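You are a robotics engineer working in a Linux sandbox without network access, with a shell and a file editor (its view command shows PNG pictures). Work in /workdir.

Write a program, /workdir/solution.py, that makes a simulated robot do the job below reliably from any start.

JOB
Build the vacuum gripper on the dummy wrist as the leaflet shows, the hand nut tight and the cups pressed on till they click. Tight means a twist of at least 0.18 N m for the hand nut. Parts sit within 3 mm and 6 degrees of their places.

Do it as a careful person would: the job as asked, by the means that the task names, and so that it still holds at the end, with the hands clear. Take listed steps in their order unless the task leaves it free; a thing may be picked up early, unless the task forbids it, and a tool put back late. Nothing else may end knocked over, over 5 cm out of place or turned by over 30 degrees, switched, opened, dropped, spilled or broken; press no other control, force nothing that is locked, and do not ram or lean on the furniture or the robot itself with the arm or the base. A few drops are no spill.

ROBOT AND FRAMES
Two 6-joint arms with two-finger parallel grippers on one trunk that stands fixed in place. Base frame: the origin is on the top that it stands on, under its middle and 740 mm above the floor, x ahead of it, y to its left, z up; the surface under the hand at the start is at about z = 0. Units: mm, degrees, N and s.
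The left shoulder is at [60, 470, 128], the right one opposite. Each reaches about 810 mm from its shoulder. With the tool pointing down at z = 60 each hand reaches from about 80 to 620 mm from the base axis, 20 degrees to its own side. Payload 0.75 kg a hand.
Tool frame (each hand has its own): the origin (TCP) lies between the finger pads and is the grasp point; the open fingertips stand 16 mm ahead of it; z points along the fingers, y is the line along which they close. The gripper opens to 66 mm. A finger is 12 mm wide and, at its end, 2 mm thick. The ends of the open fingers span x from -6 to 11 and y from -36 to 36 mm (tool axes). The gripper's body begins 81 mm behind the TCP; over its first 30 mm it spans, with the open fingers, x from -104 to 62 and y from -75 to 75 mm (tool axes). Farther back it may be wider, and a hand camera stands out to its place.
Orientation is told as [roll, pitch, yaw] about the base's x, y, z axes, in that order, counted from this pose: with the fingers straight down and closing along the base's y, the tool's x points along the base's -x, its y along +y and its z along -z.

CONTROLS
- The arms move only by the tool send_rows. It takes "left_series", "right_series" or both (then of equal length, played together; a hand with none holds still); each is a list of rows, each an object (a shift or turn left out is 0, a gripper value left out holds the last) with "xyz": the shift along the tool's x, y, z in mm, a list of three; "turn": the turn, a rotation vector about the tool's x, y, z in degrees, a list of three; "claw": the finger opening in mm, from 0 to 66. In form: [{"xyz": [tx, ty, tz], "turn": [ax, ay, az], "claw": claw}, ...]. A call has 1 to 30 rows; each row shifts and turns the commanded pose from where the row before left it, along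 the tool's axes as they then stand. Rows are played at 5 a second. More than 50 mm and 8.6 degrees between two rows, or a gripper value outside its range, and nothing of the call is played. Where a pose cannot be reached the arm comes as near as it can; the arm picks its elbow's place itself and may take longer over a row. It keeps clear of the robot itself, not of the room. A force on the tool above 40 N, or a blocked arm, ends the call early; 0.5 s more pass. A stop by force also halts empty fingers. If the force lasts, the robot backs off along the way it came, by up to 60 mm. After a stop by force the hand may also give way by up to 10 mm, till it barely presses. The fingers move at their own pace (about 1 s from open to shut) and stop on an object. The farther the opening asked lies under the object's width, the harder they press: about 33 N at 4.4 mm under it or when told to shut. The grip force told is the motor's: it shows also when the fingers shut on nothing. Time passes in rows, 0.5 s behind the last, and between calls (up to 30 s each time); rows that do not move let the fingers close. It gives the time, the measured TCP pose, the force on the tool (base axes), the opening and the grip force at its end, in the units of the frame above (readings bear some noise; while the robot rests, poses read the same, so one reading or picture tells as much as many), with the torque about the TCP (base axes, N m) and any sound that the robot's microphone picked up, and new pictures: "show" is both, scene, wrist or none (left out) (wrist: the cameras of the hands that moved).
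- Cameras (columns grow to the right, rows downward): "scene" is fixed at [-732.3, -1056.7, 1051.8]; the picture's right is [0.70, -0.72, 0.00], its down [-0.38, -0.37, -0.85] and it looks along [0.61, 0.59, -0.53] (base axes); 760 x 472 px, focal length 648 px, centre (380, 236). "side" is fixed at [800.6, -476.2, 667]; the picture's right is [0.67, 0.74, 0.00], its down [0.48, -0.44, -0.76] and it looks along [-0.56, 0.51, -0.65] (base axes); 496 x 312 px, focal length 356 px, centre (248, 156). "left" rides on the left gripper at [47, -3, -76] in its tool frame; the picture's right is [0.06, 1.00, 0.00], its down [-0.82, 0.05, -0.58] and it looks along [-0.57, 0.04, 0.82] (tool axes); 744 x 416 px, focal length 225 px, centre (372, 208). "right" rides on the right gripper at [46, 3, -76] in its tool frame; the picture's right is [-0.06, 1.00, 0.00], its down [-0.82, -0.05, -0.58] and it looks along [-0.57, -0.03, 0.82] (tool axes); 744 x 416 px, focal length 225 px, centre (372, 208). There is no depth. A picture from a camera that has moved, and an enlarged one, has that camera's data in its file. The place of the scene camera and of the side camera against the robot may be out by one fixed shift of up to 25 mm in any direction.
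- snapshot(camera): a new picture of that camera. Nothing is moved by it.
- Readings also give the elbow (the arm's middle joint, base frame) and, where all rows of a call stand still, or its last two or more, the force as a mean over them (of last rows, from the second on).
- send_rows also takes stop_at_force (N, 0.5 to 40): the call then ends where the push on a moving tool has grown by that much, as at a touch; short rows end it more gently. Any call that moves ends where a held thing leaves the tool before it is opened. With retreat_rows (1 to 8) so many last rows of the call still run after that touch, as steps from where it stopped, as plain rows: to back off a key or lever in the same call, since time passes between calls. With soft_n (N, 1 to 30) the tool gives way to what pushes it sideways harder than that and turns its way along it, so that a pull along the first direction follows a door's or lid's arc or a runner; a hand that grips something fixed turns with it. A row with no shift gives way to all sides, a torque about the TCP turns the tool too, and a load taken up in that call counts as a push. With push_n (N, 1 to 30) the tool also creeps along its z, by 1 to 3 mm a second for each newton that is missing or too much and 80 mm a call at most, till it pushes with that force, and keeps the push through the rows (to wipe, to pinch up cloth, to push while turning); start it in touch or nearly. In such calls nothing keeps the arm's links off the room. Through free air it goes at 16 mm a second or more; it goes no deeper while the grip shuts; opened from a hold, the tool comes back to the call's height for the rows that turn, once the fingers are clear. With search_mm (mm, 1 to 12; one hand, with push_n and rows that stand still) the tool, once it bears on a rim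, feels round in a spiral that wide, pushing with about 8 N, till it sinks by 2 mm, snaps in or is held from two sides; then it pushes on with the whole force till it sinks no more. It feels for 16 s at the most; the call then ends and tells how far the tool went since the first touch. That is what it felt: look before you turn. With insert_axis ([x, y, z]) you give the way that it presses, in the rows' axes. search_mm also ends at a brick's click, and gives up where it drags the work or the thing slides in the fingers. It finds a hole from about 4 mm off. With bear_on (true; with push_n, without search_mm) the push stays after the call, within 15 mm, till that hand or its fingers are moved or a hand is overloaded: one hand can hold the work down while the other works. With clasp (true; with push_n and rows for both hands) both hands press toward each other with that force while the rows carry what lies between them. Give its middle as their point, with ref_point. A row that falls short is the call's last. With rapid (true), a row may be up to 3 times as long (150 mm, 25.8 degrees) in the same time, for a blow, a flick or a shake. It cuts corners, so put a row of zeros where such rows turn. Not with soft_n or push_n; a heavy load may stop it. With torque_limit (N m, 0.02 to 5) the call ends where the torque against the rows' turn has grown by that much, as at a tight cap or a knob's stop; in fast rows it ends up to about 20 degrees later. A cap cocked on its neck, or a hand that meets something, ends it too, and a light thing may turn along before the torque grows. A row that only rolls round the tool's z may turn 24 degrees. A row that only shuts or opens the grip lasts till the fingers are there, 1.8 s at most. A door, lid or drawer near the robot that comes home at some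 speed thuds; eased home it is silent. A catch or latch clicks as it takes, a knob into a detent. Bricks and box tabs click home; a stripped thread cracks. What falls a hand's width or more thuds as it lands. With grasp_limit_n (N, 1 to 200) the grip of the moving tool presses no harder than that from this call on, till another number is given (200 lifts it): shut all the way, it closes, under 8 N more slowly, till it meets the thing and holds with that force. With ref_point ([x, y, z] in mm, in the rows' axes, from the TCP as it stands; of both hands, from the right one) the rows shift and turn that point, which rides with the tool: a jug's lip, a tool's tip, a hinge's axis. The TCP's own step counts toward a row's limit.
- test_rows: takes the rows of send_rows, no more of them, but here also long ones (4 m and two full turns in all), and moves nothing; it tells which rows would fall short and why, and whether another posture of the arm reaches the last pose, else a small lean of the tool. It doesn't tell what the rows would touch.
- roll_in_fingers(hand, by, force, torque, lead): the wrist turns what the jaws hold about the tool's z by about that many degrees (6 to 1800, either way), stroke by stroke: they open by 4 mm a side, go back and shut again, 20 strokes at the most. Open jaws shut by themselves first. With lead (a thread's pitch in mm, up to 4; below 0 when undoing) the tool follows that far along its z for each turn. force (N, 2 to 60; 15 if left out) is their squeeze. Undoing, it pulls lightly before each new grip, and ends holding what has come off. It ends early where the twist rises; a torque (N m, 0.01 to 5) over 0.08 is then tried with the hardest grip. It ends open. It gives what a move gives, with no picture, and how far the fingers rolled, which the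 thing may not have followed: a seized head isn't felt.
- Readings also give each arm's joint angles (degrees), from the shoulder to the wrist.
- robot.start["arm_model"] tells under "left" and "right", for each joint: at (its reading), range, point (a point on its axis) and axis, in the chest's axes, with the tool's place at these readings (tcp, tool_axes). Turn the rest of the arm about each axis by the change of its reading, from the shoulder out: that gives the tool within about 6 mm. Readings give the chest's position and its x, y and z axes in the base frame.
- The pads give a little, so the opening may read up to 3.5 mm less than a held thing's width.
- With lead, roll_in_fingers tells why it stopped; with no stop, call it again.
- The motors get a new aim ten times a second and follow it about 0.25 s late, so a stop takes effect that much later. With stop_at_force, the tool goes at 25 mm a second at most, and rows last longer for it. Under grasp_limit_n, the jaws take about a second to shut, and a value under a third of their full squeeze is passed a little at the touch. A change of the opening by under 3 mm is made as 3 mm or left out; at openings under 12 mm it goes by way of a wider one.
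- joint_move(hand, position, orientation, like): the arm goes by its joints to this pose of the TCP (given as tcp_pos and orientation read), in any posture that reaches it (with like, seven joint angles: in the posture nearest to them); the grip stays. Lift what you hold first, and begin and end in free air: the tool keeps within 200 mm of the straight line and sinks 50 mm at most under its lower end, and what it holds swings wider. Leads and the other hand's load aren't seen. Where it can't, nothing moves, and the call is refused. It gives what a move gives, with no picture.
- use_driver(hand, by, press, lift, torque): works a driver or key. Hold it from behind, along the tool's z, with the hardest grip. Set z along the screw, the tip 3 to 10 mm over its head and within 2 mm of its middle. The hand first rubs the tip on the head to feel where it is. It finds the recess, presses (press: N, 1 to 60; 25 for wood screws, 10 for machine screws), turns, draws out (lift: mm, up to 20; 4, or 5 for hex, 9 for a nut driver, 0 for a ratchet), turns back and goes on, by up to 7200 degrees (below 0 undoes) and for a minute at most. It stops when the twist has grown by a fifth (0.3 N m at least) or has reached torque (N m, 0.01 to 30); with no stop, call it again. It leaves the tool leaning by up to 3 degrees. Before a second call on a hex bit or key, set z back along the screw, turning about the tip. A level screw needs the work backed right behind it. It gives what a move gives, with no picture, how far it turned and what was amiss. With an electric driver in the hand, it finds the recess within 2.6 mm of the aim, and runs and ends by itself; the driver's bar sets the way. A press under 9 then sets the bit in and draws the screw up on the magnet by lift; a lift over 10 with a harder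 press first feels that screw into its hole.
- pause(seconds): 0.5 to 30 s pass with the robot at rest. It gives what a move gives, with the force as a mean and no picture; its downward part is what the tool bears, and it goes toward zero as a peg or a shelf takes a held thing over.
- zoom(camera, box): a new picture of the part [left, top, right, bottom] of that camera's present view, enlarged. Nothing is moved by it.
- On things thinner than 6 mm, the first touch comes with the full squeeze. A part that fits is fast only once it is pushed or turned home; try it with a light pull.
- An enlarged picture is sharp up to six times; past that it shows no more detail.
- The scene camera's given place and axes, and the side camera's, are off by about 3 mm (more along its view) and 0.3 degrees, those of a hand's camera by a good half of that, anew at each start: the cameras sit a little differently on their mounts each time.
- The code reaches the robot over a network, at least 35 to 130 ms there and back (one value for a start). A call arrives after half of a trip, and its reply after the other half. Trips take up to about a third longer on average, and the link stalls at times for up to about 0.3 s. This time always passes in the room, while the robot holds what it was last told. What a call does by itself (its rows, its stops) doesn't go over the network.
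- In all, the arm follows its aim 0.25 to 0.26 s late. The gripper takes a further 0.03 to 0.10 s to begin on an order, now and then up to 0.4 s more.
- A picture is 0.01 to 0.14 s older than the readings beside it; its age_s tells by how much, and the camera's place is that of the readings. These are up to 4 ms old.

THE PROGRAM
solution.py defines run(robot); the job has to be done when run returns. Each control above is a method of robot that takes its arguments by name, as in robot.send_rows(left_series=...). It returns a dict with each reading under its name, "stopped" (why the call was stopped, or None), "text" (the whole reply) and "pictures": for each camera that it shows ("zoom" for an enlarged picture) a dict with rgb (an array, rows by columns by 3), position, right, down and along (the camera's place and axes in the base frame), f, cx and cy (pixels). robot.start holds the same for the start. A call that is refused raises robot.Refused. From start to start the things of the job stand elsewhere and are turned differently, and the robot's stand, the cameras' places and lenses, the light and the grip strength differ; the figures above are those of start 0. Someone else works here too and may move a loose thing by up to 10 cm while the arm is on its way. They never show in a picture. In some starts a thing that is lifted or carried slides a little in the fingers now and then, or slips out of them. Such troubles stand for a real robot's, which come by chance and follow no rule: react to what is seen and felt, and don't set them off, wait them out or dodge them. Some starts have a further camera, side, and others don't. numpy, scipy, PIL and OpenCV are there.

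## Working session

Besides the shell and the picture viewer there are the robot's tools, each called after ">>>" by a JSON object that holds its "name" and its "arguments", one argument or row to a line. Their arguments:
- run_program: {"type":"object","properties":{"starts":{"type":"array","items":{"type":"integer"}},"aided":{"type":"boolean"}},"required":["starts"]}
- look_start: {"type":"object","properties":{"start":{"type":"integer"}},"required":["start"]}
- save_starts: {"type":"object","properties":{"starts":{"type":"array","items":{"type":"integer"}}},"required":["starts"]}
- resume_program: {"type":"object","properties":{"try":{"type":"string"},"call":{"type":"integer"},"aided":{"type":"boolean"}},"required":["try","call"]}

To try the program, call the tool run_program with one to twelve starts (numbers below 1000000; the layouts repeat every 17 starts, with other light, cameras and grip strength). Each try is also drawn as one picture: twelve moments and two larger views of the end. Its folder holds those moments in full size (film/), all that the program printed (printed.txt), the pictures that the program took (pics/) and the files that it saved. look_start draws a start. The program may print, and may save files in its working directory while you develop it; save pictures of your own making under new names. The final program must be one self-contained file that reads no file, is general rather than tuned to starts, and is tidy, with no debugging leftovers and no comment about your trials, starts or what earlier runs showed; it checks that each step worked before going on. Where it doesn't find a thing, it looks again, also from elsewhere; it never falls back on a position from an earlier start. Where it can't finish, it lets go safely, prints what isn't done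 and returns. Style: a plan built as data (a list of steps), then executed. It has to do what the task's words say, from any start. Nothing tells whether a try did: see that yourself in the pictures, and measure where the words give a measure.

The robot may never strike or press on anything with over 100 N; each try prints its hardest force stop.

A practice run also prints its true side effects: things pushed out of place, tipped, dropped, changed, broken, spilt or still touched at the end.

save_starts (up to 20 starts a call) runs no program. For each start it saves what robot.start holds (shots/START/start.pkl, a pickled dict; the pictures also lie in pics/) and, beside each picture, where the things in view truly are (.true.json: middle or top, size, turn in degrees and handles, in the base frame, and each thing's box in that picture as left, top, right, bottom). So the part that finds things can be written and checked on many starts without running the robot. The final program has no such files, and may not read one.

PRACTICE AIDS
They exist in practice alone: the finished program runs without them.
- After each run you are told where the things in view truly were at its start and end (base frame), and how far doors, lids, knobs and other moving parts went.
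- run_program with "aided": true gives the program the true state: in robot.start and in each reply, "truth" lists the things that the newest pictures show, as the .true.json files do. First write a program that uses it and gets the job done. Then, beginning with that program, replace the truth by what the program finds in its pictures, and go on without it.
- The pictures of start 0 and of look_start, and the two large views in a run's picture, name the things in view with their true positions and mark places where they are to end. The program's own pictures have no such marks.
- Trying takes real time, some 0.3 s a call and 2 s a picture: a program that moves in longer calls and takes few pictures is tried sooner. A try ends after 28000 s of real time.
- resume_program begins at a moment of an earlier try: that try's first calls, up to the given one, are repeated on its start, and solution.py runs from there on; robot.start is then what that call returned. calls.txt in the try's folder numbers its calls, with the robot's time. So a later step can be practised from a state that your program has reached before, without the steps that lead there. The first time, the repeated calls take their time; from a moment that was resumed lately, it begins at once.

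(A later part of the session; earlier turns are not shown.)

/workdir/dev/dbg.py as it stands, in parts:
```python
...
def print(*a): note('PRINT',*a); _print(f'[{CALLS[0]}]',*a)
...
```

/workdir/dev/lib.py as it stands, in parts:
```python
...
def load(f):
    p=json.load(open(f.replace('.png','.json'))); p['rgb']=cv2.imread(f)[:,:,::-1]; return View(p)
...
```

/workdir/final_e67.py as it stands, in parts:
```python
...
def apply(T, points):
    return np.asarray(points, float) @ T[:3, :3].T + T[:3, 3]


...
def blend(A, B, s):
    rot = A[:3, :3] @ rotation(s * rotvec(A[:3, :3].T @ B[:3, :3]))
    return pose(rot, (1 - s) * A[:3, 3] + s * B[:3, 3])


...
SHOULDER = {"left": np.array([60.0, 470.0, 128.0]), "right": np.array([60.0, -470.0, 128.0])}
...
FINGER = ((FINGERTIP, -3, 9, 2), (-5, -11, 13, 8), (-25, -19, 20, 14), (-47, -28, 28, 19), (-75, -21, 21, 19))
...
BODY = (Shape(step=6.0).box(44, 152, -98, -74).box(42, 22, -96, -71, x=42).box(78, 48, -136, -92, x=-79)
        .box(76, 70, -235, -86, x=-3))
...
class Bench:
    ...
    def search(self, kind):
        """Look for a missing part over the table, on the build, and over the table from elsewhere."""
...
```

```bash
cd /workdir; head -48 runs/075_start334/printed.txt | cut -c1-110; cat dev/lib.py | head -20; cat > dev/zg.py <<'E'
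import pickle,re
from lib import *
out=pickle.load(open('/workdir/runs/075_start334/probe.pkl','rb'))
S=SHOULDER['right']
rows=[]
for z,lean,side,spin,k0,Ps,txt in out:
    m=re.search(r'row (\d+): ([^;]*); short by ([\d.]+)',txt)
    if not m: continue
    first=int(re.search(r'fall short: row (\d+)',txt)[1])-k0
    if first<1: continue
    T=blend(Ps[first-1],Ps[first],0.5)
    def feet(cl):
        p=apply(T,cl); d=np.hypot(np.hypot(p[:,0]-S[0],p[:,1]-S[1]),np.maximum(p[:,2]-110,0)); k=d.argmin(); return d[k],cl[k],p[k,2]
    f=np.array([(x,s*(22+y),zz) for zz,x0,x1,th in FINGER for x in (x0,x1) for y in (0,th) for s in(-1,1)])
    a,b=feet(f),feet(BODY.cloud)
    print(z,lean,side,spin,'r %.0f'%np.linalg.norm((T[:3,3]-S)[:2]),'finger %.0f'%a[0],a[1],'z %.0f'%a[2],'body %.0f'%b[0],b[1].round(),'z %.0f'%b[2])
E
dev/py dev/zg.py | awk '$4==0 || $4==168 || $4==90 || $4==45' | cut -c1-120 | head -150
```

```text
18 0 0 ['143b', '170b', '166b', '164b', '163b', '165b', '166b', '170b']
18 15 0 ['128b', '155b', '153b', '150b', '126b', '151b', '152b', '154b']
18 28 0 ['123b', '142b', '144b', '134b', '118b', '137b', '143b', '141b']
18 36 0 ['122b', '141b', '143b', '131b', '115b', '136b', '143b', '138b']
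18 44 0 ['120b', '142b', '142b', '132b', '114b', '137b', '141b', '138b']
18 55 0 ['116b', '138b', '140b', '129b', '113b', '135b', '140b', '134b']
18 0 30 ['160b', '165b', '176b', '  -', '153b', '154b', '175b', '165b']
18 0 -30 ['167b', '164b', '184b', '169b', '173b', '170b', '184b', '  -']
18 25 30 ['121b', '141b', '144b', '138b', '124b', '140b', '143b', '141b']
18 25 -30 ['123b', '147b', '147b', '142b', '122b', '144b', '148b', '147b']
18 0 45 ['161b', '161b', '176b', '153b', '194b', '153b', '175b', '160b']
18 25 45 ['127b', '140b', '145b', '<223', '126b', '142b', '144b', '140b']
60 0 0 ['131b', '155b', '156b', '150b', '134b', '150b', '157b', '156b']
60 15 0 ['129b', '148b', '149b', '141b', '123b', '142b', '148b', '148b']
60 28 0 ['132b', '145b', '146b', '135b', '124b', '141b', '146b', '141b']
60 36 0 ['133b', '145b', '146b', '135b', '124b', '141b', '146b', '141b']
60 44 0 ['134b', '146b', '146b', '138b', '127b', '142b', '146b', '144b']
60 55 0 ['134b', '144b', '143b', '135b', '128b', '139b', '144b', '141b']
60 0 30 ['130b', '153b', '155b', '  -', '133b', '147b', '155b', '152b']
60 0 -30 ['131b', '158b', '161b', '150b', '130b', '151b', '159b', '  -']
60 25 30 ['131b', '142b', '146b', '140b', '  -', '145b', '144b', '137b']
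60 25 -30 ['136b', '147b', '147b', '133b', '126b', '137b', '148b', '147b']
60 0 45 ['130b', '151b', '154b', '  -', '132b', '153b', '154b', '150b']
60 25 45 ['135b', '140b', '146b', '<175', '133b', '146b', '145b', '136b']
100 0 0 ['124b', '139b', '140b', '128b', '116b', '135b', '139b', '135b']
100 15 0 ['120b', '104b', ' 99b', '114b', '118b', '112b', '101b', '101b']
100 28 0 ['106b', '107b', '104b', '111b', '118b', '114b', '105b', '104b']
100 36 0 [' 95b', '110b', '109b', '114b', '119b', '117b', '110b', '107b']
100 44 0 ['107b', '114b', '112b', '119b', '122b', '121b', '113b', '113b']
100 55 0 ['< 91', '116b', '116b', '122b', '123b', '122b', '117b', '116b']
100 0 30 ['122b', '104b', '141b', '  -', '122b', '139b', '131b', ' 99b']
100 0 -30 ['127b', '138b', '130b', '102b', '118b', '107b', '141b', '  -']
100 25 30 ['131b', '115b', '103b', '134b', '  -', '134b', '103b', '110b']
100 25 -30 ['136b', '120b', '101b', '112b', '126b', '119b', '103b', '138b']
100 0 45 ['124b', '105b', '142b', '  -', '125b', '140b', '104b', '101b']
100 25 45 ['135b', '119b', '104b', '138b', '133b', '139b', '103b', '114b']
140 0 0 ['< 91', '< 91', '< 91', '< 91', '< 91', '< 91', '< 91', '< 91']
140 15 0 ['< 91', '< 91', '< 91', '< 91', '< 91', '< 91', '< 91', '< 91']
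140 28 0 ['< 91', '< 91', '< 91', '< 91', '< 91', '< 91', '< 91', '< 91']
140 36 0 ['< 91', '< 91', '< 91', '< 91', '< 91', '< 91', '< 91', '< 91']
140 44 0 ['< 91', '< 91', '< 91', '< 91', '< 91', '< 91', '< 91', '< 91']
140 55 0 ['< 91', '< 91', '< 91', '< 91', '< 91', '< 91', '< 91', '< 91']
140 0 30 ['< 91', '< 91', '< 91', '<187', '< 91', '< 91', '< 91', '< 91']
140 0 -30 ['< 91', '< 91', '< 91', '< 91', '< 91', '< 91', '< 91', '<187']
140 25 30 ['< 91', '< 91', '< 91', '< 91', '  -', '< 91', '< 91', '< 91']
140 25 -30 ['< 91', '< 91', '< 91', '< 91', '< 91', '< 91', '< 91', '< 91']
140 0 45 ['< 91', '< 91', '< 91', '  -', '< 91', '< 91', '< 91', '< 91']
140 25 45 ['< 91', '< 91', '< 91', '<103', '  -', '< 91', '< 91', '< 91']
import glob,json,pickle,os,sys
for _f in sorted(glob.glob('/workdir/dev/p[0-9]_*.py')): exec(compile(open(_f).read(),_f,'exec'))
np.set_printoptions(precision=2,suppress=True,linewidth=170)
def load(f):
    p=json.load(open(f.replace('.png','.json'))); p['rgb']=cv2.imread(f)[:,:,::-1]; return View(p)
def draw(view,items,scale=1,step=1.0,img=None):
    "items: (shape, T_cam_obj)"
    if img is None: img=cv2.resize(view.rgb[:,:,::-1],None,fx=scale,fy=scale,interpolation=cv2.INTER_CUBIC).copy()
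    for sh,T in items:
        P,_=sh.outline(inv(T)[:3,3],step); C=apply(T,P); ok=C[:,2]>5
        for s2,T2 in items: ok&=~s2.hides(apply(inv(T2),C),inv(T2)[:3,3])
        for u,v in (view.project(C[ok])+.5)*scale-.5:
            if abs(u)<1e4 and abs(v)<1e4: cv2.circle(img,(int(u*16),int(v*16)),10,(255,0,255),-1,cv2.LINE_AA,4)
    return img
from dev.mont import mont
def view_of(l):
    T=l['T']; v=View(dict(rgb=l['rgb'],f=l['f'],cx=l['centre'][0]+.5,cy=l['centre'][1]+.5,right=T[:3,0],down=T[:3,1],along=T[:3,2],position=T[:3,3])); v.q=l['q']; return v
def views_of(run):
    T,V=pickle.load(open(run+'/views.pkl','rb')); out={}
    for l in V:
18 0 0 0 r 142 finger 116 [ 28. -22. -47.] z 65 body 79 [ 63.   0. -84.] z 102
18 0 0 45 r 166 finger 118 [ 28.  41. -47.] z 65 body 104 [ 22.  76. -86.] z 104
18 0 0 90 r 166 finger 127 [-21.  41. -75.] z 93 body 90 [ -7.  76. -86.] z 104
18 0 0 168 r 160 finger 129 [-28.  41. -47.] z 65 body 40 [-118.   24.  -92.] z 110
18 15 0 0 r 124 finger 111 [ 28. -22. -47.] z 71 body 82 [ 63.   0. -71.] z 103
18 15 0 45 r 154 finger 119 [ 28.  41. -47.] z 76 body 113 [ 22.  76. -74.] z 107
18 15 0 90 r 148 finger 121 [-11.  30.  -5.] z 31 body 94 [ -7.  76. -74.] z 109
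18 15 0 168 r 124 finger 106 [-28.  22. -47.] z 72 body 42 [-118.   24.  -92.] z 138
18 28 0 0 r 118 finger 105 [  9.  -22.   15.5] z 9 body 96 [ 63.   0. -71.] z 110
18 28 0 45 r 142 finger 115 [ 9.  24.  15.5] z 15 body 122 [ 22.  76. -74.] z 116
18 28 0 90 r 142 finger 114 [-3.  24.  15.5] z 16 body 110 [  7.  76. -74.] z 119
18 28 0 168 r 118 finger 106 [-3.  22.  15.5] z 8 body 71 [-118.   24.  -92.] z 156
18 36 0 0 r 118 finger 104 [ 9.  22.  15.5] z 11 body 109 [ 63.   0. -71.] z 112
18 36 0 45 r 136 finger 109 [ 9.  24.  15.5] z 19 body 129 [ 22.  76. -74.] z 119
18 36 0 90 r 142 finger 114 [-3.  24.  15.5] z 20 body 125 [  7.  76. -74.] z 123
18 36 0 168 r 112 finger 99 [-3.  22.  15.5] z 10 body 87 [-118.   24.  -92.] z 163
18 44 0 0 r 118 finger 103 [ 9.  22.  15.5] z 13 body 122 [ 63.   0. -71.] z 113
18 44 0 45 r 136 finger 109 [ 9.  24.  15.5] z 23 body 143 [ 22.  76. -74.] z 119
18 44 0 90 r 136 finger 108 [-3.  24.  15.5] z 24 body 134 [ -7.  76. -74.] z 124
18 44 0 168 r 112 finger 98 [-3.  22.  15.5] z 12 body 106 [-118.   24.  -92.] z 168
18 55 0 0 r 112 finger 97 [  9.  -22.   15.5] z 16 body 134 [ 63.   0. -71.] z 110
18 55 0 45 r 136 finger 110 [ 9.  24.  15.5] z 28 body 162 [ 22.  76. -74.] z 117
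18 55 0 90 r 136 finger 110 [-3.  24.  15.5] z 29 body 154 [  7.  76. -74.] z 123
18 55 0 168 r 112 finger 97 [-3.  22.  15.5] z 15 body 132 [-118.   24.  -92.] z 169
18 0 30 0 r 154 finger 126 [ 28.  22. -47.] z 70 body 95 [ 63.  11. -71.] z 85
18 0 30 45 r 160 finger 112 [ 28.  41. -47.] z 63 body 91 [ 22.  76. -74.] z 101
18 0 30 90 r 172 finger 131 [-28.  41. -47.] z 73 body 98 [-22.  76. -74.] z 93
18 0 30 168 r 148 finger 122 [-28.  22. -47.] z 51 body 39 [-118.   -8.  -92.] z 114
18 0 -30 0 r 166 finger 138 [ 28. -22. -47.] z 70 body 106 [ 63. -11. -71.] z 85
18 0 -30 45 r 160 finger 116 [ 28.  41. -47.] z 54 body 108 [ 63.  11. -71.] z 98
18 0 -30 90 r 184 finger 143 [ 28.  41. -47.] z 73 body 109 [ 22.  76. -74.] z 93
18 0 -30 168 r 172 finger 136 [-28.  41. -47.] z 76 body 70 [-118.   24.  -92.] z 97
18 25 30 0 r 118 finger 100 [  9.  -24.   15.5] z -1 body 93 [ 63.  11. -71.] z 105
18 25 30 45 r 136 finger 112 [ 20.  36. -25.] z 59 body 109 [ 22.  76. -74.] z 123
18 25 30 90 r 142 finger 113 [ 9.  24.  15.5] z 12 body 106 [ -7.  76. -74.] z 112
18 25 30 168 r 124 finger 107 [-3.  24.  15.5] z -1 body 74 [-118.   24.  -92.] z 142
18 25 -30 0 r 118 finger 100 [ 9.  24.  15.5] z -1 body 93 [ 63. -11. -71.] z 105
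18 25 -30 45 r 142 finger 113 [ 9.  24.  15.5] z 11 body 121 [ 22.  76. -74.] z 88
18 25 -30 90 r 142 finger 114 [-3.  24.  15.5] z 15 body 106 [  7.  76. -74.] z 112
18 25 -30 168 r 118 finger 110 [ -3.  -22.   15.5] z -5 body 70 [-118.   24.  -92.] z 141
18 0 45 0 r 160 finger 132 [ 28.  41. -47.] z 80 body 106 [ 63.  11. -71.] z 76
18 0 45 45 r 160 finger 114 [ 28.  41. -47.] z 58 body 94 [ 22.  76. -74.] z 97
18 0 45 90 r 172 finger 132 [-28.  41. -47.] z 71 body 103 [-22.  76. -74.] z 86
18 0 45 168 r 190 finger 164 [-28.  22. -47.] z 40 body 86 [-118.  -24.  -92.] z 117
18 25 45 0 r 124 finger 104 [  9.  -24.   15.5] z -4 body 101 [ 63.  11. -71.] z 97
18 25 45 45 r 136 finger 111 [ 20.  36. -25.] z 58 body 110 [ 22.  76. -74.] z 119
18 25 45 90 r 142 finger 113 [ 9.  24.  15.5] z 12 body 108 [ -7.  76. -74.] z 102
18 25 45 168 r 124 finger 104 [-11.  30.  -5.] z 11 body 78 [-118.    8.  -92.] z 137
60 0 0 0 r 130 finger 104 [ 28. -22. -47.] z 107 body 70 [ 63.   0. -71.] z 131
60 0 0 45 r 154 finger 106 [ 28.  41. -47.] z 107 body 96 [ 22.  76. -74.] z 134
60 0 0 90 r 154 finger 116 [-28.  41. -47.] z 107 body 82 [ -7.  76. -74.] z 134
60 0 0 168 r 130 finger 99 [-28.  22. -47.] z 107 body 43 [-118.   24.  -92.] z 152
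60 15 0 0 r 124 finger 111 [ 28. -22. -47.] z 113 body 89 [ 63.   0. -71.] z 145
60 15 0 45 r 148 finger 114 [ 28.  41. -47.] z 118 body 114 [ 22.  76. -74.] z 149
60 15 0 90 r 148 finger 121 [-11.  30.  -5.] z 73 body 103 [ -7.  76. -74.] z 151
60 15 0 168 r 118 finger 101 [-28.  22. -47.] z 114 body 75 [-118.   24.  -92.] z 180
60 28 0 0 r 130 finger 117 [  9.  -22.   15.5] z 51 body 116 [ 63.   0. -71.] z 152
60 28 0 45 r 142 finger 115 [ 9.  24.  15.5] z 57 body 131 [ 22.  76. -74.] z 158
60 28 0 90 r 142 finger 114 [-3.  24.  15.5] z 58 body 121 [  7.  76. -74.] z 161
60 28 0 168 r 118 finger 106 [-3.  22.  15.5] z 50 body 104 [-118.   24.  -92.] z 198
60 36 0 0 r 130 finger 116 [  9.  -22.   15.5] z 53 body 129 [ 63.   0. -71.] z 154
60 36 0 45 r 142 finger 115 [ 9.  24.  15.5] z 61 body 144 [ 22.  76. -74.] z 161
60 36 0 90 r 142 finger 114 [-3.  24.  15.5] z 62 body 136 [ -7.  76. -74.] z 165
60 36 0 168 r 118 finger 105 [-3.  22.  15.5] z 52 body 121 [-118.   24.  -92.] z 205
60 44 0 0 r 130 finger 115 [  9.  -22.   15.5] z 55 body 141 [ 63.   0. -71.] z 155
60 44 0 45 r 142 finger 115 [ 9.  24.  15.5] z 65 body 157 [ 22.  76. -74.] z 161
60 44 0 90 r 142 finger 114 [-3.  24.  15.5] z 66 body 150 [ -7.  76. -74.] z 166
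60 44 0 168 r 124 finger 110 [-3.  22.  15.5] z 54 body 142 [-118.   24.  -92.] z 210
60 55 0 0 r 130 finger 114 [  9.  -22.   15.5] z 58 body 158 [ 63.   0. -71.] z 152
60 55 0 45 r 142 finger 116 [ 9.  24.  15.5] z 70 body 174 [ 22.  76. -74.] z 159
60 55 0 90 r 142 finger 116 [-3.  24.  15.5] z 71 body 168 [ -7.  76. -74.] z 165
60 55 0 168 r 124 finger 109 [-3.  22.  15.5] z 57 body 165 [-102.   24.  -92.] z 199
60 0 30 0 r 130 finger 102 [ 28.  22. -47.] z 112 body 74 [ 63.  11. -71.] z 127
60 0 30 45 r 148 finger 100 [ 28.  41. -47.] z 105 body 86 [ 22.  76. -74.] z 143
60 0 30 90 r 154 finger 113 [-28.  41. -47.] z 115 body 84 [-22.  76. -74.] z 135
60 0 30 168 r 130 finger 105 [-28.  22. -47.] z 93 body 51 [-118.    8.  -92.] z 148
60 0 -30 0 r 130 finger 102 [ 28. -22. -47.] z 112 body 74 [ 63. -11. -71.] z 127
60 0 -30 45 r 154 finger 110 [ 28.  41. -47.] z 96 body 106 [ 63.  11. -71.] z 140
60 0 -30 90 r 154 finger 113 [ 28.  41. -47.] z 115 body 84 [ 22.  76. -74.] z 135
60 0 -30 168 r 124 finger 89 [-28.  41. -47.] z 118 body 55 [-118.   24.  -92.] z 139
60 25 30 0 r 130 finger 112 [  9.  -24.   15.5] z 41 body 110 [ 63.   0. -71.] z 142
60 25 30 45 r 136 finger 112 [ 20.  36. -25.] z 101 body 121 [ 22.  76. -74.] z 165
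60 25 30 90 r 142 finger 113 [ 9.  24.  15.5] z 54 body 114 [  7.  76. -74.] z 147
60 25 -30 0 r 130 finger 112 [ 9.  24.  15.5] z 41 body 110 [ 63.   0. -71.] z 142
60 25 -30 45 r 142 finger 113 [ 9.  24.  15.5] z 53 body 122 [ 22.  76. -74.] z 130
60 25 -30 90 r 142 finger 114 [-3.  24.  15.5] z 57 body 114 [ -7.  76. -74.] z 147
60 25 -30 168 r 124 finger 116 [ -3.  -22.   15.5] z 37 body 99 [-118.   24.  -92.] z 183
60 0 45 0 r 130 finger 103 [ 28.  41. -47.] z 122 body 80 [ 63.  11. -71.] z 118
60 0 45 45 r 148 finger 103 [ 28.  41. -47.] z 100 body 88 [ 22.  76. -74.] z 139
60 0 45 90 r 154 finger 114 [-28.  41. -47.] z 113 body 88 [-22.  76. -74.] z 128
60 0 45 168 r 130 finger 108 [-28.  22. -47.] z 82 body 59 [-118.   -8.  -92.] z 148
60 25 45 0 r 130 finger 110 [  9.  -24.   15.5] z 38 body 109 [ 63. -11. -71.] z 125
60 25 45 45 r 136 finger 111 [ 20.  36. -25.] z 100 body 121 [ 22.  76. -74.] z 161
60 25 45 90 r 142 finger 113 [ 9.  24.  15.5] z 54 body 112 [  7.  76. -74.] z 135
60 25 45 168 r 130 finger 110 [-11.  30.  -5.] z 53 body 101 [-118.   24.  -92.] z 171
100 0 0 0 r 118 finger 100 [ 28. -22. -47.] z 147 body 82 [ 63.   0. -71.] z 171
100 0 0 45 r 136 finger 95 [ 28.  41. -47.] z 147 body 100 [ 22.  76. -74.] z 174
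100 0 0 90 r 136 finger 103 [-19.  36. -25.] z 125 body 88 [ -7.  76. -74.] z 174
100 0 0 168 r 112 finger 90 [-28.  22. -47.] z 147 body 82 [-102.   24.  -92.] z 192
100 15 0 0 r 118 finger 108 [  9.  -22.   15.5] z 87 body 106 [ 63.   0. -71.] z 185
100 15 0 45 r 100 finger 73 [13. 30. -5.] z 113 body 102 [ 22.  76. -74.] z 189
100 15 0 90 r 94 finger 67 [-3.  24.  15.5] z 91 body 91 [  7.  76. -74.] z 191
100 15 0 168 r 118 finger 106 [-19.  22. -25.] z 130 body 113 [-118.   24.  -92.] z 220
100 28 0 0 r 106 finger 93 [  9.  -22.   15.5] z 91 body 117 [ 63.   0. -71.] z 192
100 28 0 45 r 106 finger 79 [ 9.  24.  15.5] z 97 body 125 [ 22.  76. -74.] z 198
100 28 0 90 r 100 finger 72 [-3.  24.  15.5] z 98 body 114 [ -7.  76. -74.] z 201
100 28 0 168 r 118 finger 106 [-3.  22.  15.5] z 90 body 139 [-102.   24.  -92.] z 231
100 36 0 0 r 94 finger 81 [ 9.  22.  15.5] z 93 body 120 [ 63.   0. -71.] z 194
100 36 0 45 r 106 finger 79 [ 9.  24.  15.5] z 101 body 135 [ 22.  61. -74.] z 194
100 36 0 90 r 106 finger 78 [-3.  24.  15.5] z 102 body 129 [ -7.  76. -74.] z 205
100 36 0 168 r 118 finger 105 [-3.  22.  15.5] z 92 body 153 [-102.   24.  -92.] z 236
100 44 0 0 r 106 finger 91 [ 9.  22.  15.5] z 95 body 139 [ 63.   0. -71.] z 195
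100 44 0 45 r 112 finger 85 [ 9.  24.  15.5] z 105 body 150 [ 22.  61. -74.] z 194
100 44 0 90 r 106 finger 78 [-3.  24.  15.5] z 106 body 141 [ -7.  76. -74.] z 206
100 44 0 168 r 118 finger 104 [-3.  22.  15.5] z 94 body 164 [-22.  15. -74.] z 170
100 55 0 45 r 112 finger 87 [ 9.  24.  15.5] z 110 body 162 [ 49.  11. -71.] z 175
100 55 0 90 r 112 finger 86 [-3.  24.  15.5] z 111 body 160 [ -7.  76. -74.] z 205
100 55 0 168 r 118 finger 103 [-3.  22.  15.5] z 97 body 173 [-22.  15. -74.] z 163
100 0 30 0 r 118 finger 99 [ 28.  22. -47.] z 152 body 83 [ 63.   0. -71.] z 161
100 0 30 45 r 100 finger 63 [ 20.  36. -25.] z 127 body 79 [ 22.  76. -74.] z 183
100 0 30 90 r 136 finger 102 [-19.  36. -25.] z 131 body 89 [ -7.  76. -74.] z 168
100 0 30 168 r 118 finger 96 [-28.  22. -47.] z 133 body 83 [-118.   24.  -92.] z 180
100 0 -30 0 r 124 finger 105 [ 28. -22. -47.] z 152 body 87 [ 63.   0. -71.] z 161
100 0 -30 45 r 136 finger 96 [ 28.  41. -47.] z 136 body 103 [ 22.  76. -74.] z 145
100 0 -30 90 r 130 finger 97 [ 20.  36. -25.] z 132 body 85 [  7.  76. -74.] z 168
100 0 -30 168 r 118 finger 95 [-28.  22. -47.] z 149 body 84 [-118.   24.  -92.] z 179
100 25 30 0 r 130 finger 112 [  9.  -24.   15.5] z 81 body 126 [ 63. -11. -71.] z 177
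100 25 30 45 r 112 finger 89 [ 9.  24.  15.5] z 103 body 118 [ 63.  11. -71.] z 161
100 25 30 90 r 100 finger 71 [ 9.  24.  15.5] z 94 body 105 [ 22.  76. -74.] z 180
100 25 -30 0 r 130 finger 112 [ 9.  24.  15.5] z 81 body 126 [ 63.  11. -71.] z 177
100 25 -30 45 r 118 finger 89 [ 9.  24.  15.5] z 93 body 118 [ 22.  76. -74.] z 170
100 25 -30 90 r 100 finger 72 [-3.  24.  15.5] z 97 body 105 [-22.  76. -74.] z 180
100 25 -30 168 r 124 finger 116 [ -3.  -22.   15.5] z 77 body 130 [-118.    8.  -92.] z 214
100 0 45 0 r 124 finger 105 [ 28.  22. -47.] z 149 body 88 [ 63.  11. -71.] z 158
100 0 45 45 r 100 finger 63 [ 20.  36. -25.] z 126 body 80 [ 22.  76. -74.] z 179
100 0 45 90 r 136 finger 102 [-19.  36. -25.] z 131 body 90 [ -7.  76. -74.] z 158
100 0 45 168 r 124 finger 103 [-28.  22. -47.] z 122 body 85 [-118.   24.  -92.] z 166
100 25 45 0 r 130 finger 110 [  9.  -24.   15.5] z 78 body 121 [ 63. -11. -71.] z 165
100 25 45 45 r 118 finger 97 [13. 30. -5.] z 124 body 116 [ 63.  11. -71.] z 144
100 25 45 90 r 100 finger 71 [ 9.  24.  15.5] z 94 body 99 [ 22.  76. -74.] z 165
100 25 45 168 r 130 finger 110 [-11.  30.  -5.] z 93 body 129 [-118.   24.  -92.] z 211
```

```bash
cd /workdir; grep -n -B22 -A6 "PRINT.*force on the tool" runs/061_start307/log.txt | cut -c1-230; awk '$1>300 && $1<400' runs/073_start343/calls.txt | awk '{printf "%s:%s:%s ", $1,$2,substr($4,1,4)}'; echo; ls runs/073_start343/pics | grep png | sort -n | awk -F_ '$1>330 && $1<440' | tr '\n' ' '
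```

```text
162-[278]    settled in 0 off [ 0.01 -0.81 -0.47  0.05  0.11  0.1 ] F [1.1 0.3 2. ] lag [ 0.11  0.32 -0.25 -0.12  0.44 -0.12] gap 40.0
163-[280]    gap 25.6
164-[283]    fit clamp strip score 0.77 n 157 (255.9 -20.1 136.2 | -90.2 tilt 0.4) moved [ 0.3 -0.1 -0.8 -0.1  0.2  0.1] sd [0.12 0.05 0.18 0.82 0.11 0.04]
165-[283]    fit clamp strip score 0.62 n 116 (256.0 18.9 136.6 | -90.1 tilt 0.9) moved [ 1.  -0.   0.2  0.2  0.6  0.1] sd [0.13 0.06 0.23 1.25 0.17 0.05]
166-[283]    fit clamp strip score 0.64 n 171 (255.7 -60.1 135.9 | -90.2 tilt 1.1) moved [-0.  -0.  -0.1 -0.7  0.1  0. ] sd [0.15 0.07 0.2  1.34 0.18 0.05]
167-[284]    fit build score 0.92 n 378 (309.1 -18.3 0.4 | 90.8 tilt 0.1) moved [ 0.8 -0.1  0.4 -0.1 -0.1  0.4] sd [0.13 0.17 0.41 0.26 0.21 0.19]
168-[284]    obs left ok tool moved [-0.1 -0.4 -0.2] dq [-0.2  0.5 -0.3  1.2 -0.5 -1. ] cam [-0.3 -0.9 -0.3] wrist [308.9 -19.   90.5]
169-[288]    settled in 0 off [-0.18  0.35 35.82  0.38  0.09 -0.14] F [ 0.6 -1.5  0.9] lag [-0.15  0.58  0.34  0.25  0.1   0.02] gap 25.6
170-[290]    settled in 1 off [-0.47  0.43 31.2   0.77  0.49  0.19] F [ 1.3 -0.9 -0.4] lag [-0.14  0.73  0.3  -0.22 -0.25  0.05] gap 25.6
171-[297]    lowered 28(0.8,0.2) 23(0.2,-0.1) 14(-0.1,-0.2) 7(0.0,-0.9) 3(-0.2,-0.2) -0(0.0,-0.9) -1(0.4,-1.4) F [ 1.6 -2.3 10.9] tilt 0.2
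172-[301]    fit clamp strip score 0.80 n 132 (309.1 -18.5 85.3 | 90.4 tilt 1.2) moved [ 0.6 -0.2  1.2 -1.2 -0.3 -0.1] sd [0.29 0.12 0.25 1.79 0.24 0.05]
173-[301] STATE hand_nut
174-[301] TAKE hand nut right slant 0 0 cost 2.5 room 12.7 (200.6 -100.8 0.1 | 0.0 tilt 0.0) q [ 69.  18. 107.   0.  55. -21.] [  61.   34.   62.    0.   84. -155.]
175-[305]    fit hand nut score 0.91 n 147 (200.7 -100.5 1.2 | 0.0 tilt 0.7) moved [ 0.1  0.4  1.1  0.7 -0.1 -0. ] sd [0.04 0.06 0.15 0.23 0.27 5.99]
176-[305]    obs right ok tool moved [-0.4 -1.  -1.1] dq [ 1.   0.3  0.5 -1.3 -2.7  1.4] cam [-1.3 -0.4  0.7] wrist [308.8 -19.1  90.5]
177-[308]    settled in 0 off [ 0.63 -0.18 -0.67  0.06 -0.09 -0.15] F [0.5 0.6 1.5] lag [-0.12  0.42 -0.04 -0.15  0.08  0.36] gap 41.6
178-[310]    gap 26.2
179-[313]    fit hand nut score 0.87 n 100 (307.5 -20.7 118.0 | -143.7 tilt 1.1) moved [ 2.4 -0.1  1.7  0.  -0.9 -0. ] sd [0.06 0.04 0.11 0.28 0.2  1.5 ]
180-[314]    fit build score 0.86 n 409 (308.0 -19.9 -1.3 | 90.6 tilt 0.4) moved [-0.8  0.7 -1.3  0.1  0.4  0.1] sd [0.13 0.19 0.35 0.16 0.11 0.14]
181-[314]    obs right ok tool moved [0.8 0.3 1.3] dq [ 0.9  0.2  0.4 -1.3 -2.9  1.3] cam [-1.5 -0.3  0.8] wrist [309.  -18.9  90.6]
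182-[321]    settled in 3 off [-0.23 -0.85  8.4  -0.5   0.6  -0.22] F [-0.8  0.7  0.3] lag [ 0.03  0.83  0.25 -0.16 -0.27  0.29] gap 26.2
183-[322]    send_rows {} t 475.8 stopped in row 2 (right hand): the force on the tool passed its limit at 40 N (the readings are from after the stop) [cmd=meas]
184:[323] PRINT fit the hand nut: the move was stopped: stopped in row 2 (right hand): the force on the tool passed its limit at 40 N (the readings are from after the stop); the commanded pose is now the measured one
185-[326]    fit hand nut score 0.87 n 100 (309.1 -19.8 140.1 | -143.5 tilt 0.7) moved [-0.3  1.4 -0.1 -0.3 -0.4  0.5] sd [0.06 0.04 0.11 0.28 0.19 1.5 ]
186-[329]    fit hand nut score 0.84 n 99 (177.4 -81.5 30.8 | 74.8 tilt 0.2) moved [-0.6  0.7 -0.4 -0.  -0.   0.2] sd [0.06 0.04 0.11 0.28 0.19 1.5 ]
187-[331]    settled in 0 off [ 0.46 -0.16  6.16  0.18 -0.06  0.03] F [0.2 0.7 1.6] lag [-0.15  0.3  -0.07 -0.08  0.27 -0.35] gap 26.2
188-[334]    lowered 3(0.2,-0.5) 1(0.3,0.5) 1(1.0,2.0) F [-0.2  0.2 11.7] tilt 0.6
189-[335]    leave gap 26.2 F [ 0.3  2.1 -0.2]
190-[338]    fit hand nut score 0.90 n 147 (181.0 -78.6 1.3 | 0.0 tilt 0.6) moved [-0.2 -0.6  1.3  0.5 -0.3  0. ] sd [0.04 0.06 0.15 0.24 0.28 6.  ]
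301:467.1:zoom 302:467.3:zoom 303:468.8:send 304:470.1:send 305:471.1:send 306:472.0:send 307:472.8:send 308:473.7:send 309:474.7:send 310:477.9:send 311:480.4:send 312:481.5:send 313:482.4:send 314:484.2:send 315:485.6:send 316:486.5:join 317:487.3:join 318:489.4:send 319:490.2:join 320:491.0:join 321:492.5:send 322:493.9:send 323:500.4:send 324:500.5:snap 325:500.7:zoom 326:502.1:zoom 327:507.2:send 328:507.3:snap 329:514.1:send 330:515.0:send 331:515.1:snap 332:515.3:zoom 333:520.8:send 334:520.9:snap 335:521.2:zoom 336:525.9:zoom 337:528.6:send 338:531.9:send 339:532.0:zoom 340:533.6:send 341:534.6:send 342:535.4:send 343:536.6:send 344:538.7:send 345:539.7:send 346:540.8:send 347:543.2:send 348:543.4:zoom 349:544.5:send 350:551.1:send 351:552.5:send 352:552.7:zoom 353:553.9:send 354:555.1:send 355:556.2:send 356:557.0:send 357:557.9:send 358:558.9:send 359:563.5:send 360:565.0:send 361:568.2:send 362:569.5:send 363:570.8:send 364:575.5:send 365:576.5:send 366:579.8:send 367:581.2:send 368:582.4:send 369:587.5:send 370:588.5:send 371:591.8:send 372:593.0:send 373:594.2:send 374:599.0:send 375:600.0:send 376:603.2:send 377:604.3:send 378:608.8:send 379:609.6:join 380:610.5:send 381:611.3:send 382:612.2:send 383:613.2:send 384:614.1:send 385:614.9:send 386:615.8:send 387:616.6:send 388:617.6:send 389:618.4:send 390:619.5:send 391:620.5:send 392:622.7:send 393:622.9:zoom 394:623.5:zoom 395:624.7:send 396:631.3:send 397:633.4:send 398:633.5:zoom 399:635.3:send 
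341_zoom.png 342_zoom.png 365_right.png 366_zoom.png 367_zoom.png 370_right.png 373_right.png 374_zoom.png 376_right.png 377_zoom.png 378_zoom.png 381_zoom.png 391_zoom.png 395_zoom.png 438_zoom.png 439_zoom.png 
```

```bash
cd /workdir; grep -h "bear -8" runs/06[2-9]*/log.txt runs/07*/log.txt | cut -c1-160; grep -h -B2 "bear -8" runs/069*/log.txt runs/07*/log.txt | grep lowered | cut -c1-140
```

```text
[357]    bear -8 off [ 2.05 -3.26 10.84 -1.57 -0.94 -0.03] F [ 1.3 -0.7 -2. ] lag [-0.04  2.26  1.1  -0.12 -0.33 -0.07] gap 26.2
[372]    bear -8 off [ 1.69 -4.16 11.94 -1.78 -0.75  0.07] F [ 1.1 -1.5 -1.4] lag [ 0.01  2.39  0.8  -0.03 -0.08 -0.14] gap 26.2
[387]    bear -8 off [ 0.15  0.11  0.29  0.01 -0.14 -0.19] F [  0.5  -1.6 -14. ] lag [-0.02  3.23  1.38  0.12  0.42  0.09] gap 26.6
[322]    bear -8 off [ 1.22  3.87 10.67  1.25 -0.31 -0.14] F [ 1.   2.2 -2.2] lag [-0.04  3.   -0.33  0.03  0.51 -0.03] gap 26.2
[338]    bear -8 off [ 1.03  2.93 11.13  1.42 -0.55 -0.01] F [ 1.   0.4 -2.6] lag [-0.02  2.64  0.32  0.03  0.25 -0.04] gap 26.2
[354]    bear -8 off [ 0.06 -0.1   0.09  0.02  0.11 -0.4 ] F [ -1.7  -1.8 -22.7] lag [-0.04  3.47  0.99  0.08  0.11  0.34] gap 26.2
[416]    bear -8 off [-0.06  0.02  0.2   0.05 -0.09  0.  ] F [ -1.4   2.9 -19.4] lag [ 0.11  2.82  1.68 -0.09  0.16  0.02] gap 26.5
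[366]    bear -8 off [-0.06  0.09  0.3  -0.01 -0.1  -0.2 ] F [ -0.9   0.1 -23.8] lag [ 0.12  2.67  1.4  -0.06  0.05  0.42] gap 26.2
[332]    bear -8 off [-0.14  0.25 -0.09  0.11  0.09 -0.11] F [  3.1   3.7 -18.6] lag [ 0.13  2.82  1.16 -0.24 -0.11  0.09] gap 26.1
[378]    bear -8 off [ 0.04  0.19 -0.01 -0.   -0.09 -0.1 ] F [ -1.    1.8 -20.2] lag [ 0.07  2.55  1.53  0.39 -0.24  0.15] gap 26.2
[329]    bear -8 off [ 0.08 -0.11  0.05 -0.22 -0.28  0.01] F [  0.8   2.6 -16.2] lag [0.27 2.31 1.5  0.12 0.12 0.15] gap 26.2
[363]    bear -8 off [ 0.04 -0.   -0.01  0.01  0.2  -0.4 ] F [ -0.8  -2.3 -19.7] lag [-0.33  2.69  1.58  0.15  0.18 -0.45] gap 26.9
[351]    bear -8 off [ 0.13  0.03  0.09  0.11  0.2  -0.1 ] F [  0.7   1.3 -17.2] lag [ 0.03  3.07  1.16 -0.08  0.16 -0.02] gap 26.2
[309]    bear -8 off [-0.23 -0.13  0.3  -0.08  0.07 -0.3 ] F [  0.1   1.  -18.2] lag [-0.05  2.72  1.22  0.28  0.3   0.21] gap 26.8
[348]    bear -8 off [ 0.05 -0.1   0.3   0.   -0.1  -0.1 ] F [  0.3   1.6 -13.7] lag [-0.02  3.4   0.71 -0.13  0.27  0.04] gap 26.3
[342]    bear -8 off [-0.13 -0.   -0.1   0.    0.1  -0.  ] F [  1.2   1.8 -16.8] lag [-0.11  2.69  1.39  0.22 -0.05 -0.2 ] gap 26.7
[453]    bear -8 off [ 0.11  0.17  0.28  0.17 -0.26 -0.29] F [ -3.    6.8 -22.2] lag [-0.17  3.1   1.15  0.04  0.39  0.15] gap 26.2
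[364]    bear -8 off [ 0.24 -0.12  0.18 -0.02 -0.1  -0.1 ] F [ -0.4   2.  -16. ] lag [-0.17  2.38  1.42  0.81  0.54 -0.15] gap 26.6
[366]    bear -8 off [ 0.24 -0.18  0.26 -0.09 -0.31 -0.1 ] F [ -1.2  -2.8 -17.9] lag [0.12 2.44 1.26 0.58 0.2  0.25] gap 26.8
[326]    bear -8 off [-0.18  0.13  0.18  0.12  0.19 -0.3 ] F [  0.7   1.1 -17. ] lag [ 0.03  2.24  1.52 -0.25 -0.13  0.21] gap 26.5
[396]    bear -8 off [-0.14 -0.    0.09  0.01  0.1  -0.2 ] F [  0.8  -0.5 -19. ] lag [ 0.04  1.88  2.04 -0.28 -0.38  0.16] gap 25.5
[360]    bear -8 off [-0.11  0.06 -0.12 -0.1   0.01 -0.2 ] F [ -0.1  -0.2 -22.1] lag [-0.08  2.75  1.3   0.17 -0.12  0.09] gap 26.2
[423]    bear -8 off [-0.03  0.1  -0.2   0.    0.1  -0.1 ] F [  0.5   1.9 -19.7] lag [-0.02  2.73  0.94  0.18  0.08  0.01] gap 26.3
[324]    bear -8 off [-0.2  0.1  0.2 -0.  -0.  -0.1] F [ -0.8   0.2 -16.2] lag [0.07 2.99 0.87 0.06 0.42 0.24] gap 26.0
[340]    bear -8 off [-0.08  0.2  -0.2   0.   -0.08 -0.2 ] F [  0.2   2.  -16.5] lag [ 0.05  2.49  1.86  0.5  -0.41  0.49] gap 27.0
[364]    lowered 8(0.1,-0.7) 6(0.7,0.6) 6(0.7,0.6) 6(0.8,0.6) F [-1.1 -2.2 14.3] tilt 0.6
[330]    lowered 7(0.3,0.3) 7(0.4,0.4) 7(0.5,0.4) F [-0.1 -0.1 15.3] tilt 0.6
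[376]    lowered 9(0.7,-1.0) 6(-0.7,-1.0) 6(-0.7,-0.9) 6(-0.7,-0.9) F [-1.9 -5.8 17. ] tilt 0.2
[327]    lowered 8(-0.1,-0.1) 6(-0.2,-0.2) 6(-0.3,-0.1) 6(-0.0,0.0) F [-2.7 -5.4 17.6] tilt 0.5
[361]    lowered 8(1.4,1.1) 6(1.4,1.2) 6(1.4,1.4) F [-1.2 -3.7 17.2] tilt 0.9
[349]    lowered 9(0.2,0.1) 7(-0.3,0.5) 6(-0.0,0.9) 7(0.1,1.1) F [-1.1 -0.5 14.2] tilt 0.7
[307]    lowered 9(-0.4,-0.8) 7(0.1,-0.3) 7(0.1,-0.3) 7(0.2,-0.4) F [-1.7  4.1 15.3] tilt 0.5
[346]    lowered 8(-0.8,0.2) 6(-0.2,0.4) 6(-0.2,0.5) 6(-0.1,0.5) F [ 0.  -2.2 15.3] tilt 0.6
[340]    lowered 7(-0.9,1.2) 7(-0.9,1.2) 7(-0.8,1.4) F [-1.5 -1.  14.8] tilt 0.8
[451]    lowered 7(-0.5,0.2) 7(-0.5,0.1) 7(-0.4,0.1) F [ 2.2 -5.1  6.6] tilt 0.4
[362]    lowered 9(-0.2,0.4) 6(0.3,0.2) 6(0.4,0.3) 6(0.5,0.5) F [-1.9 -3.3 16.9] tilt 0.7
[364]    lowered 9(1.2,-1.2) 7(1.1,-0.9) 7(1.2,-0.8) F [-1.9 -6.7 19.5] tilt 0.6
[324]    lowered 10(-0.3,0.0) 7(-0.4,1.1) 6(-0.5,1.3) 5(-0.3,1.5) F [-2.  -3.5 16.8] tilt 0.7
[394]    lowered 6(-0.7,1.1) 6(-0.7,1.1) 5(-0.1,1.5) F [-1.8 -4.  16.6] tilt 0.2
[358]    lowered 10(-0.1,-0.2) 7(-1.7,0.8) 7(-1.7,0.9) 7(-1.5,1.1) F [-2.2 -2.4 17.2] tilt 0.5
[421]    lowered 7(-0.8,-0.2) 7(-0.8,-0.1) 7(-0.7,-0.0) F [-1.9 -3.8 17.5] tilt 0.6
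[322]    lowered 8(-1.2,0.9) 8(-1.2,0.9) 8(-1.1,1.0) F [-3.6 -3.2 17.3] tilt 0.5
[338]    lowered 7(1.0,-0.9) 7(1.1,-0.6) 6(1.1,-0.4) F [-0.6 -4.3 16.2] tilt 0.8
```

```bash
cd /workdir; ls; ls dev; md5sum final_e67.py; wc -l final_e67.py; cat dev/build.sh
```

```text
__pycache__
dev
dev_bak_e53
dev_bak_e57
dev_bak_e60
dev_bak_e65
dev_bak_e67
final_e65.py
final_e67.py
pics
runs
shots
solution.py
start0
build.sh
cal.py
dbg.py
dry.py
e50.py
e51.py
e52.py
e53.py
e54.py
e55.py
e56.py
e57.py
e58.py
e59.py
e60.py
e61.py
e62.py
e63.py
e64.py
e65.py
e66.py
e67.py
ed.py
fl.py
k.py
lf.py
lg
lib.py
mont.py
p1_geom.py
p2_vision.py
p3_parts.py
p4_arm.py
p5_eyes.py
p6_job.py
p7_job.py
plot.py
py
show.py
sm
st.py
t1.py
t2.py
t3.py
t4.py
t5.py
t_325.py
t_auto.py
t_drop.py
t_foot.py
t_gap.py
t_map.py
t_nut.py
t_nut2.py
t_nut3.py
t_press.py
t_probe.py
t_res.py
t_search.py
t_strip.py
x1.py
x10.py
x2.py
x3.py
x4.py
x5.py
x6.py
x7.py
x8.py
x9.py
xa.py
y1.py
y2.py
y3.py
y4.py
y5.py
y6.py
y7.py
y8.py
z1.py
z2.py
z3.py
z4.py
z5.py
z6.py
z7.py
z8.py
z9.py
za.py
zb.py
zc.py
zd.py
ze.py
zf.py
zg.py
0c6f0de0cd5ad6098c28947a358ec99d  final_e67.py
1961 final_e67.py
#!/bin/bash
# usage: build.sh [extra files]  -> solution.py
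cd /workdir; cat dev/p[0-9]_*.py "$@" > solution.py; python3 -m py_compile solution.py && wc -l solution.py
```

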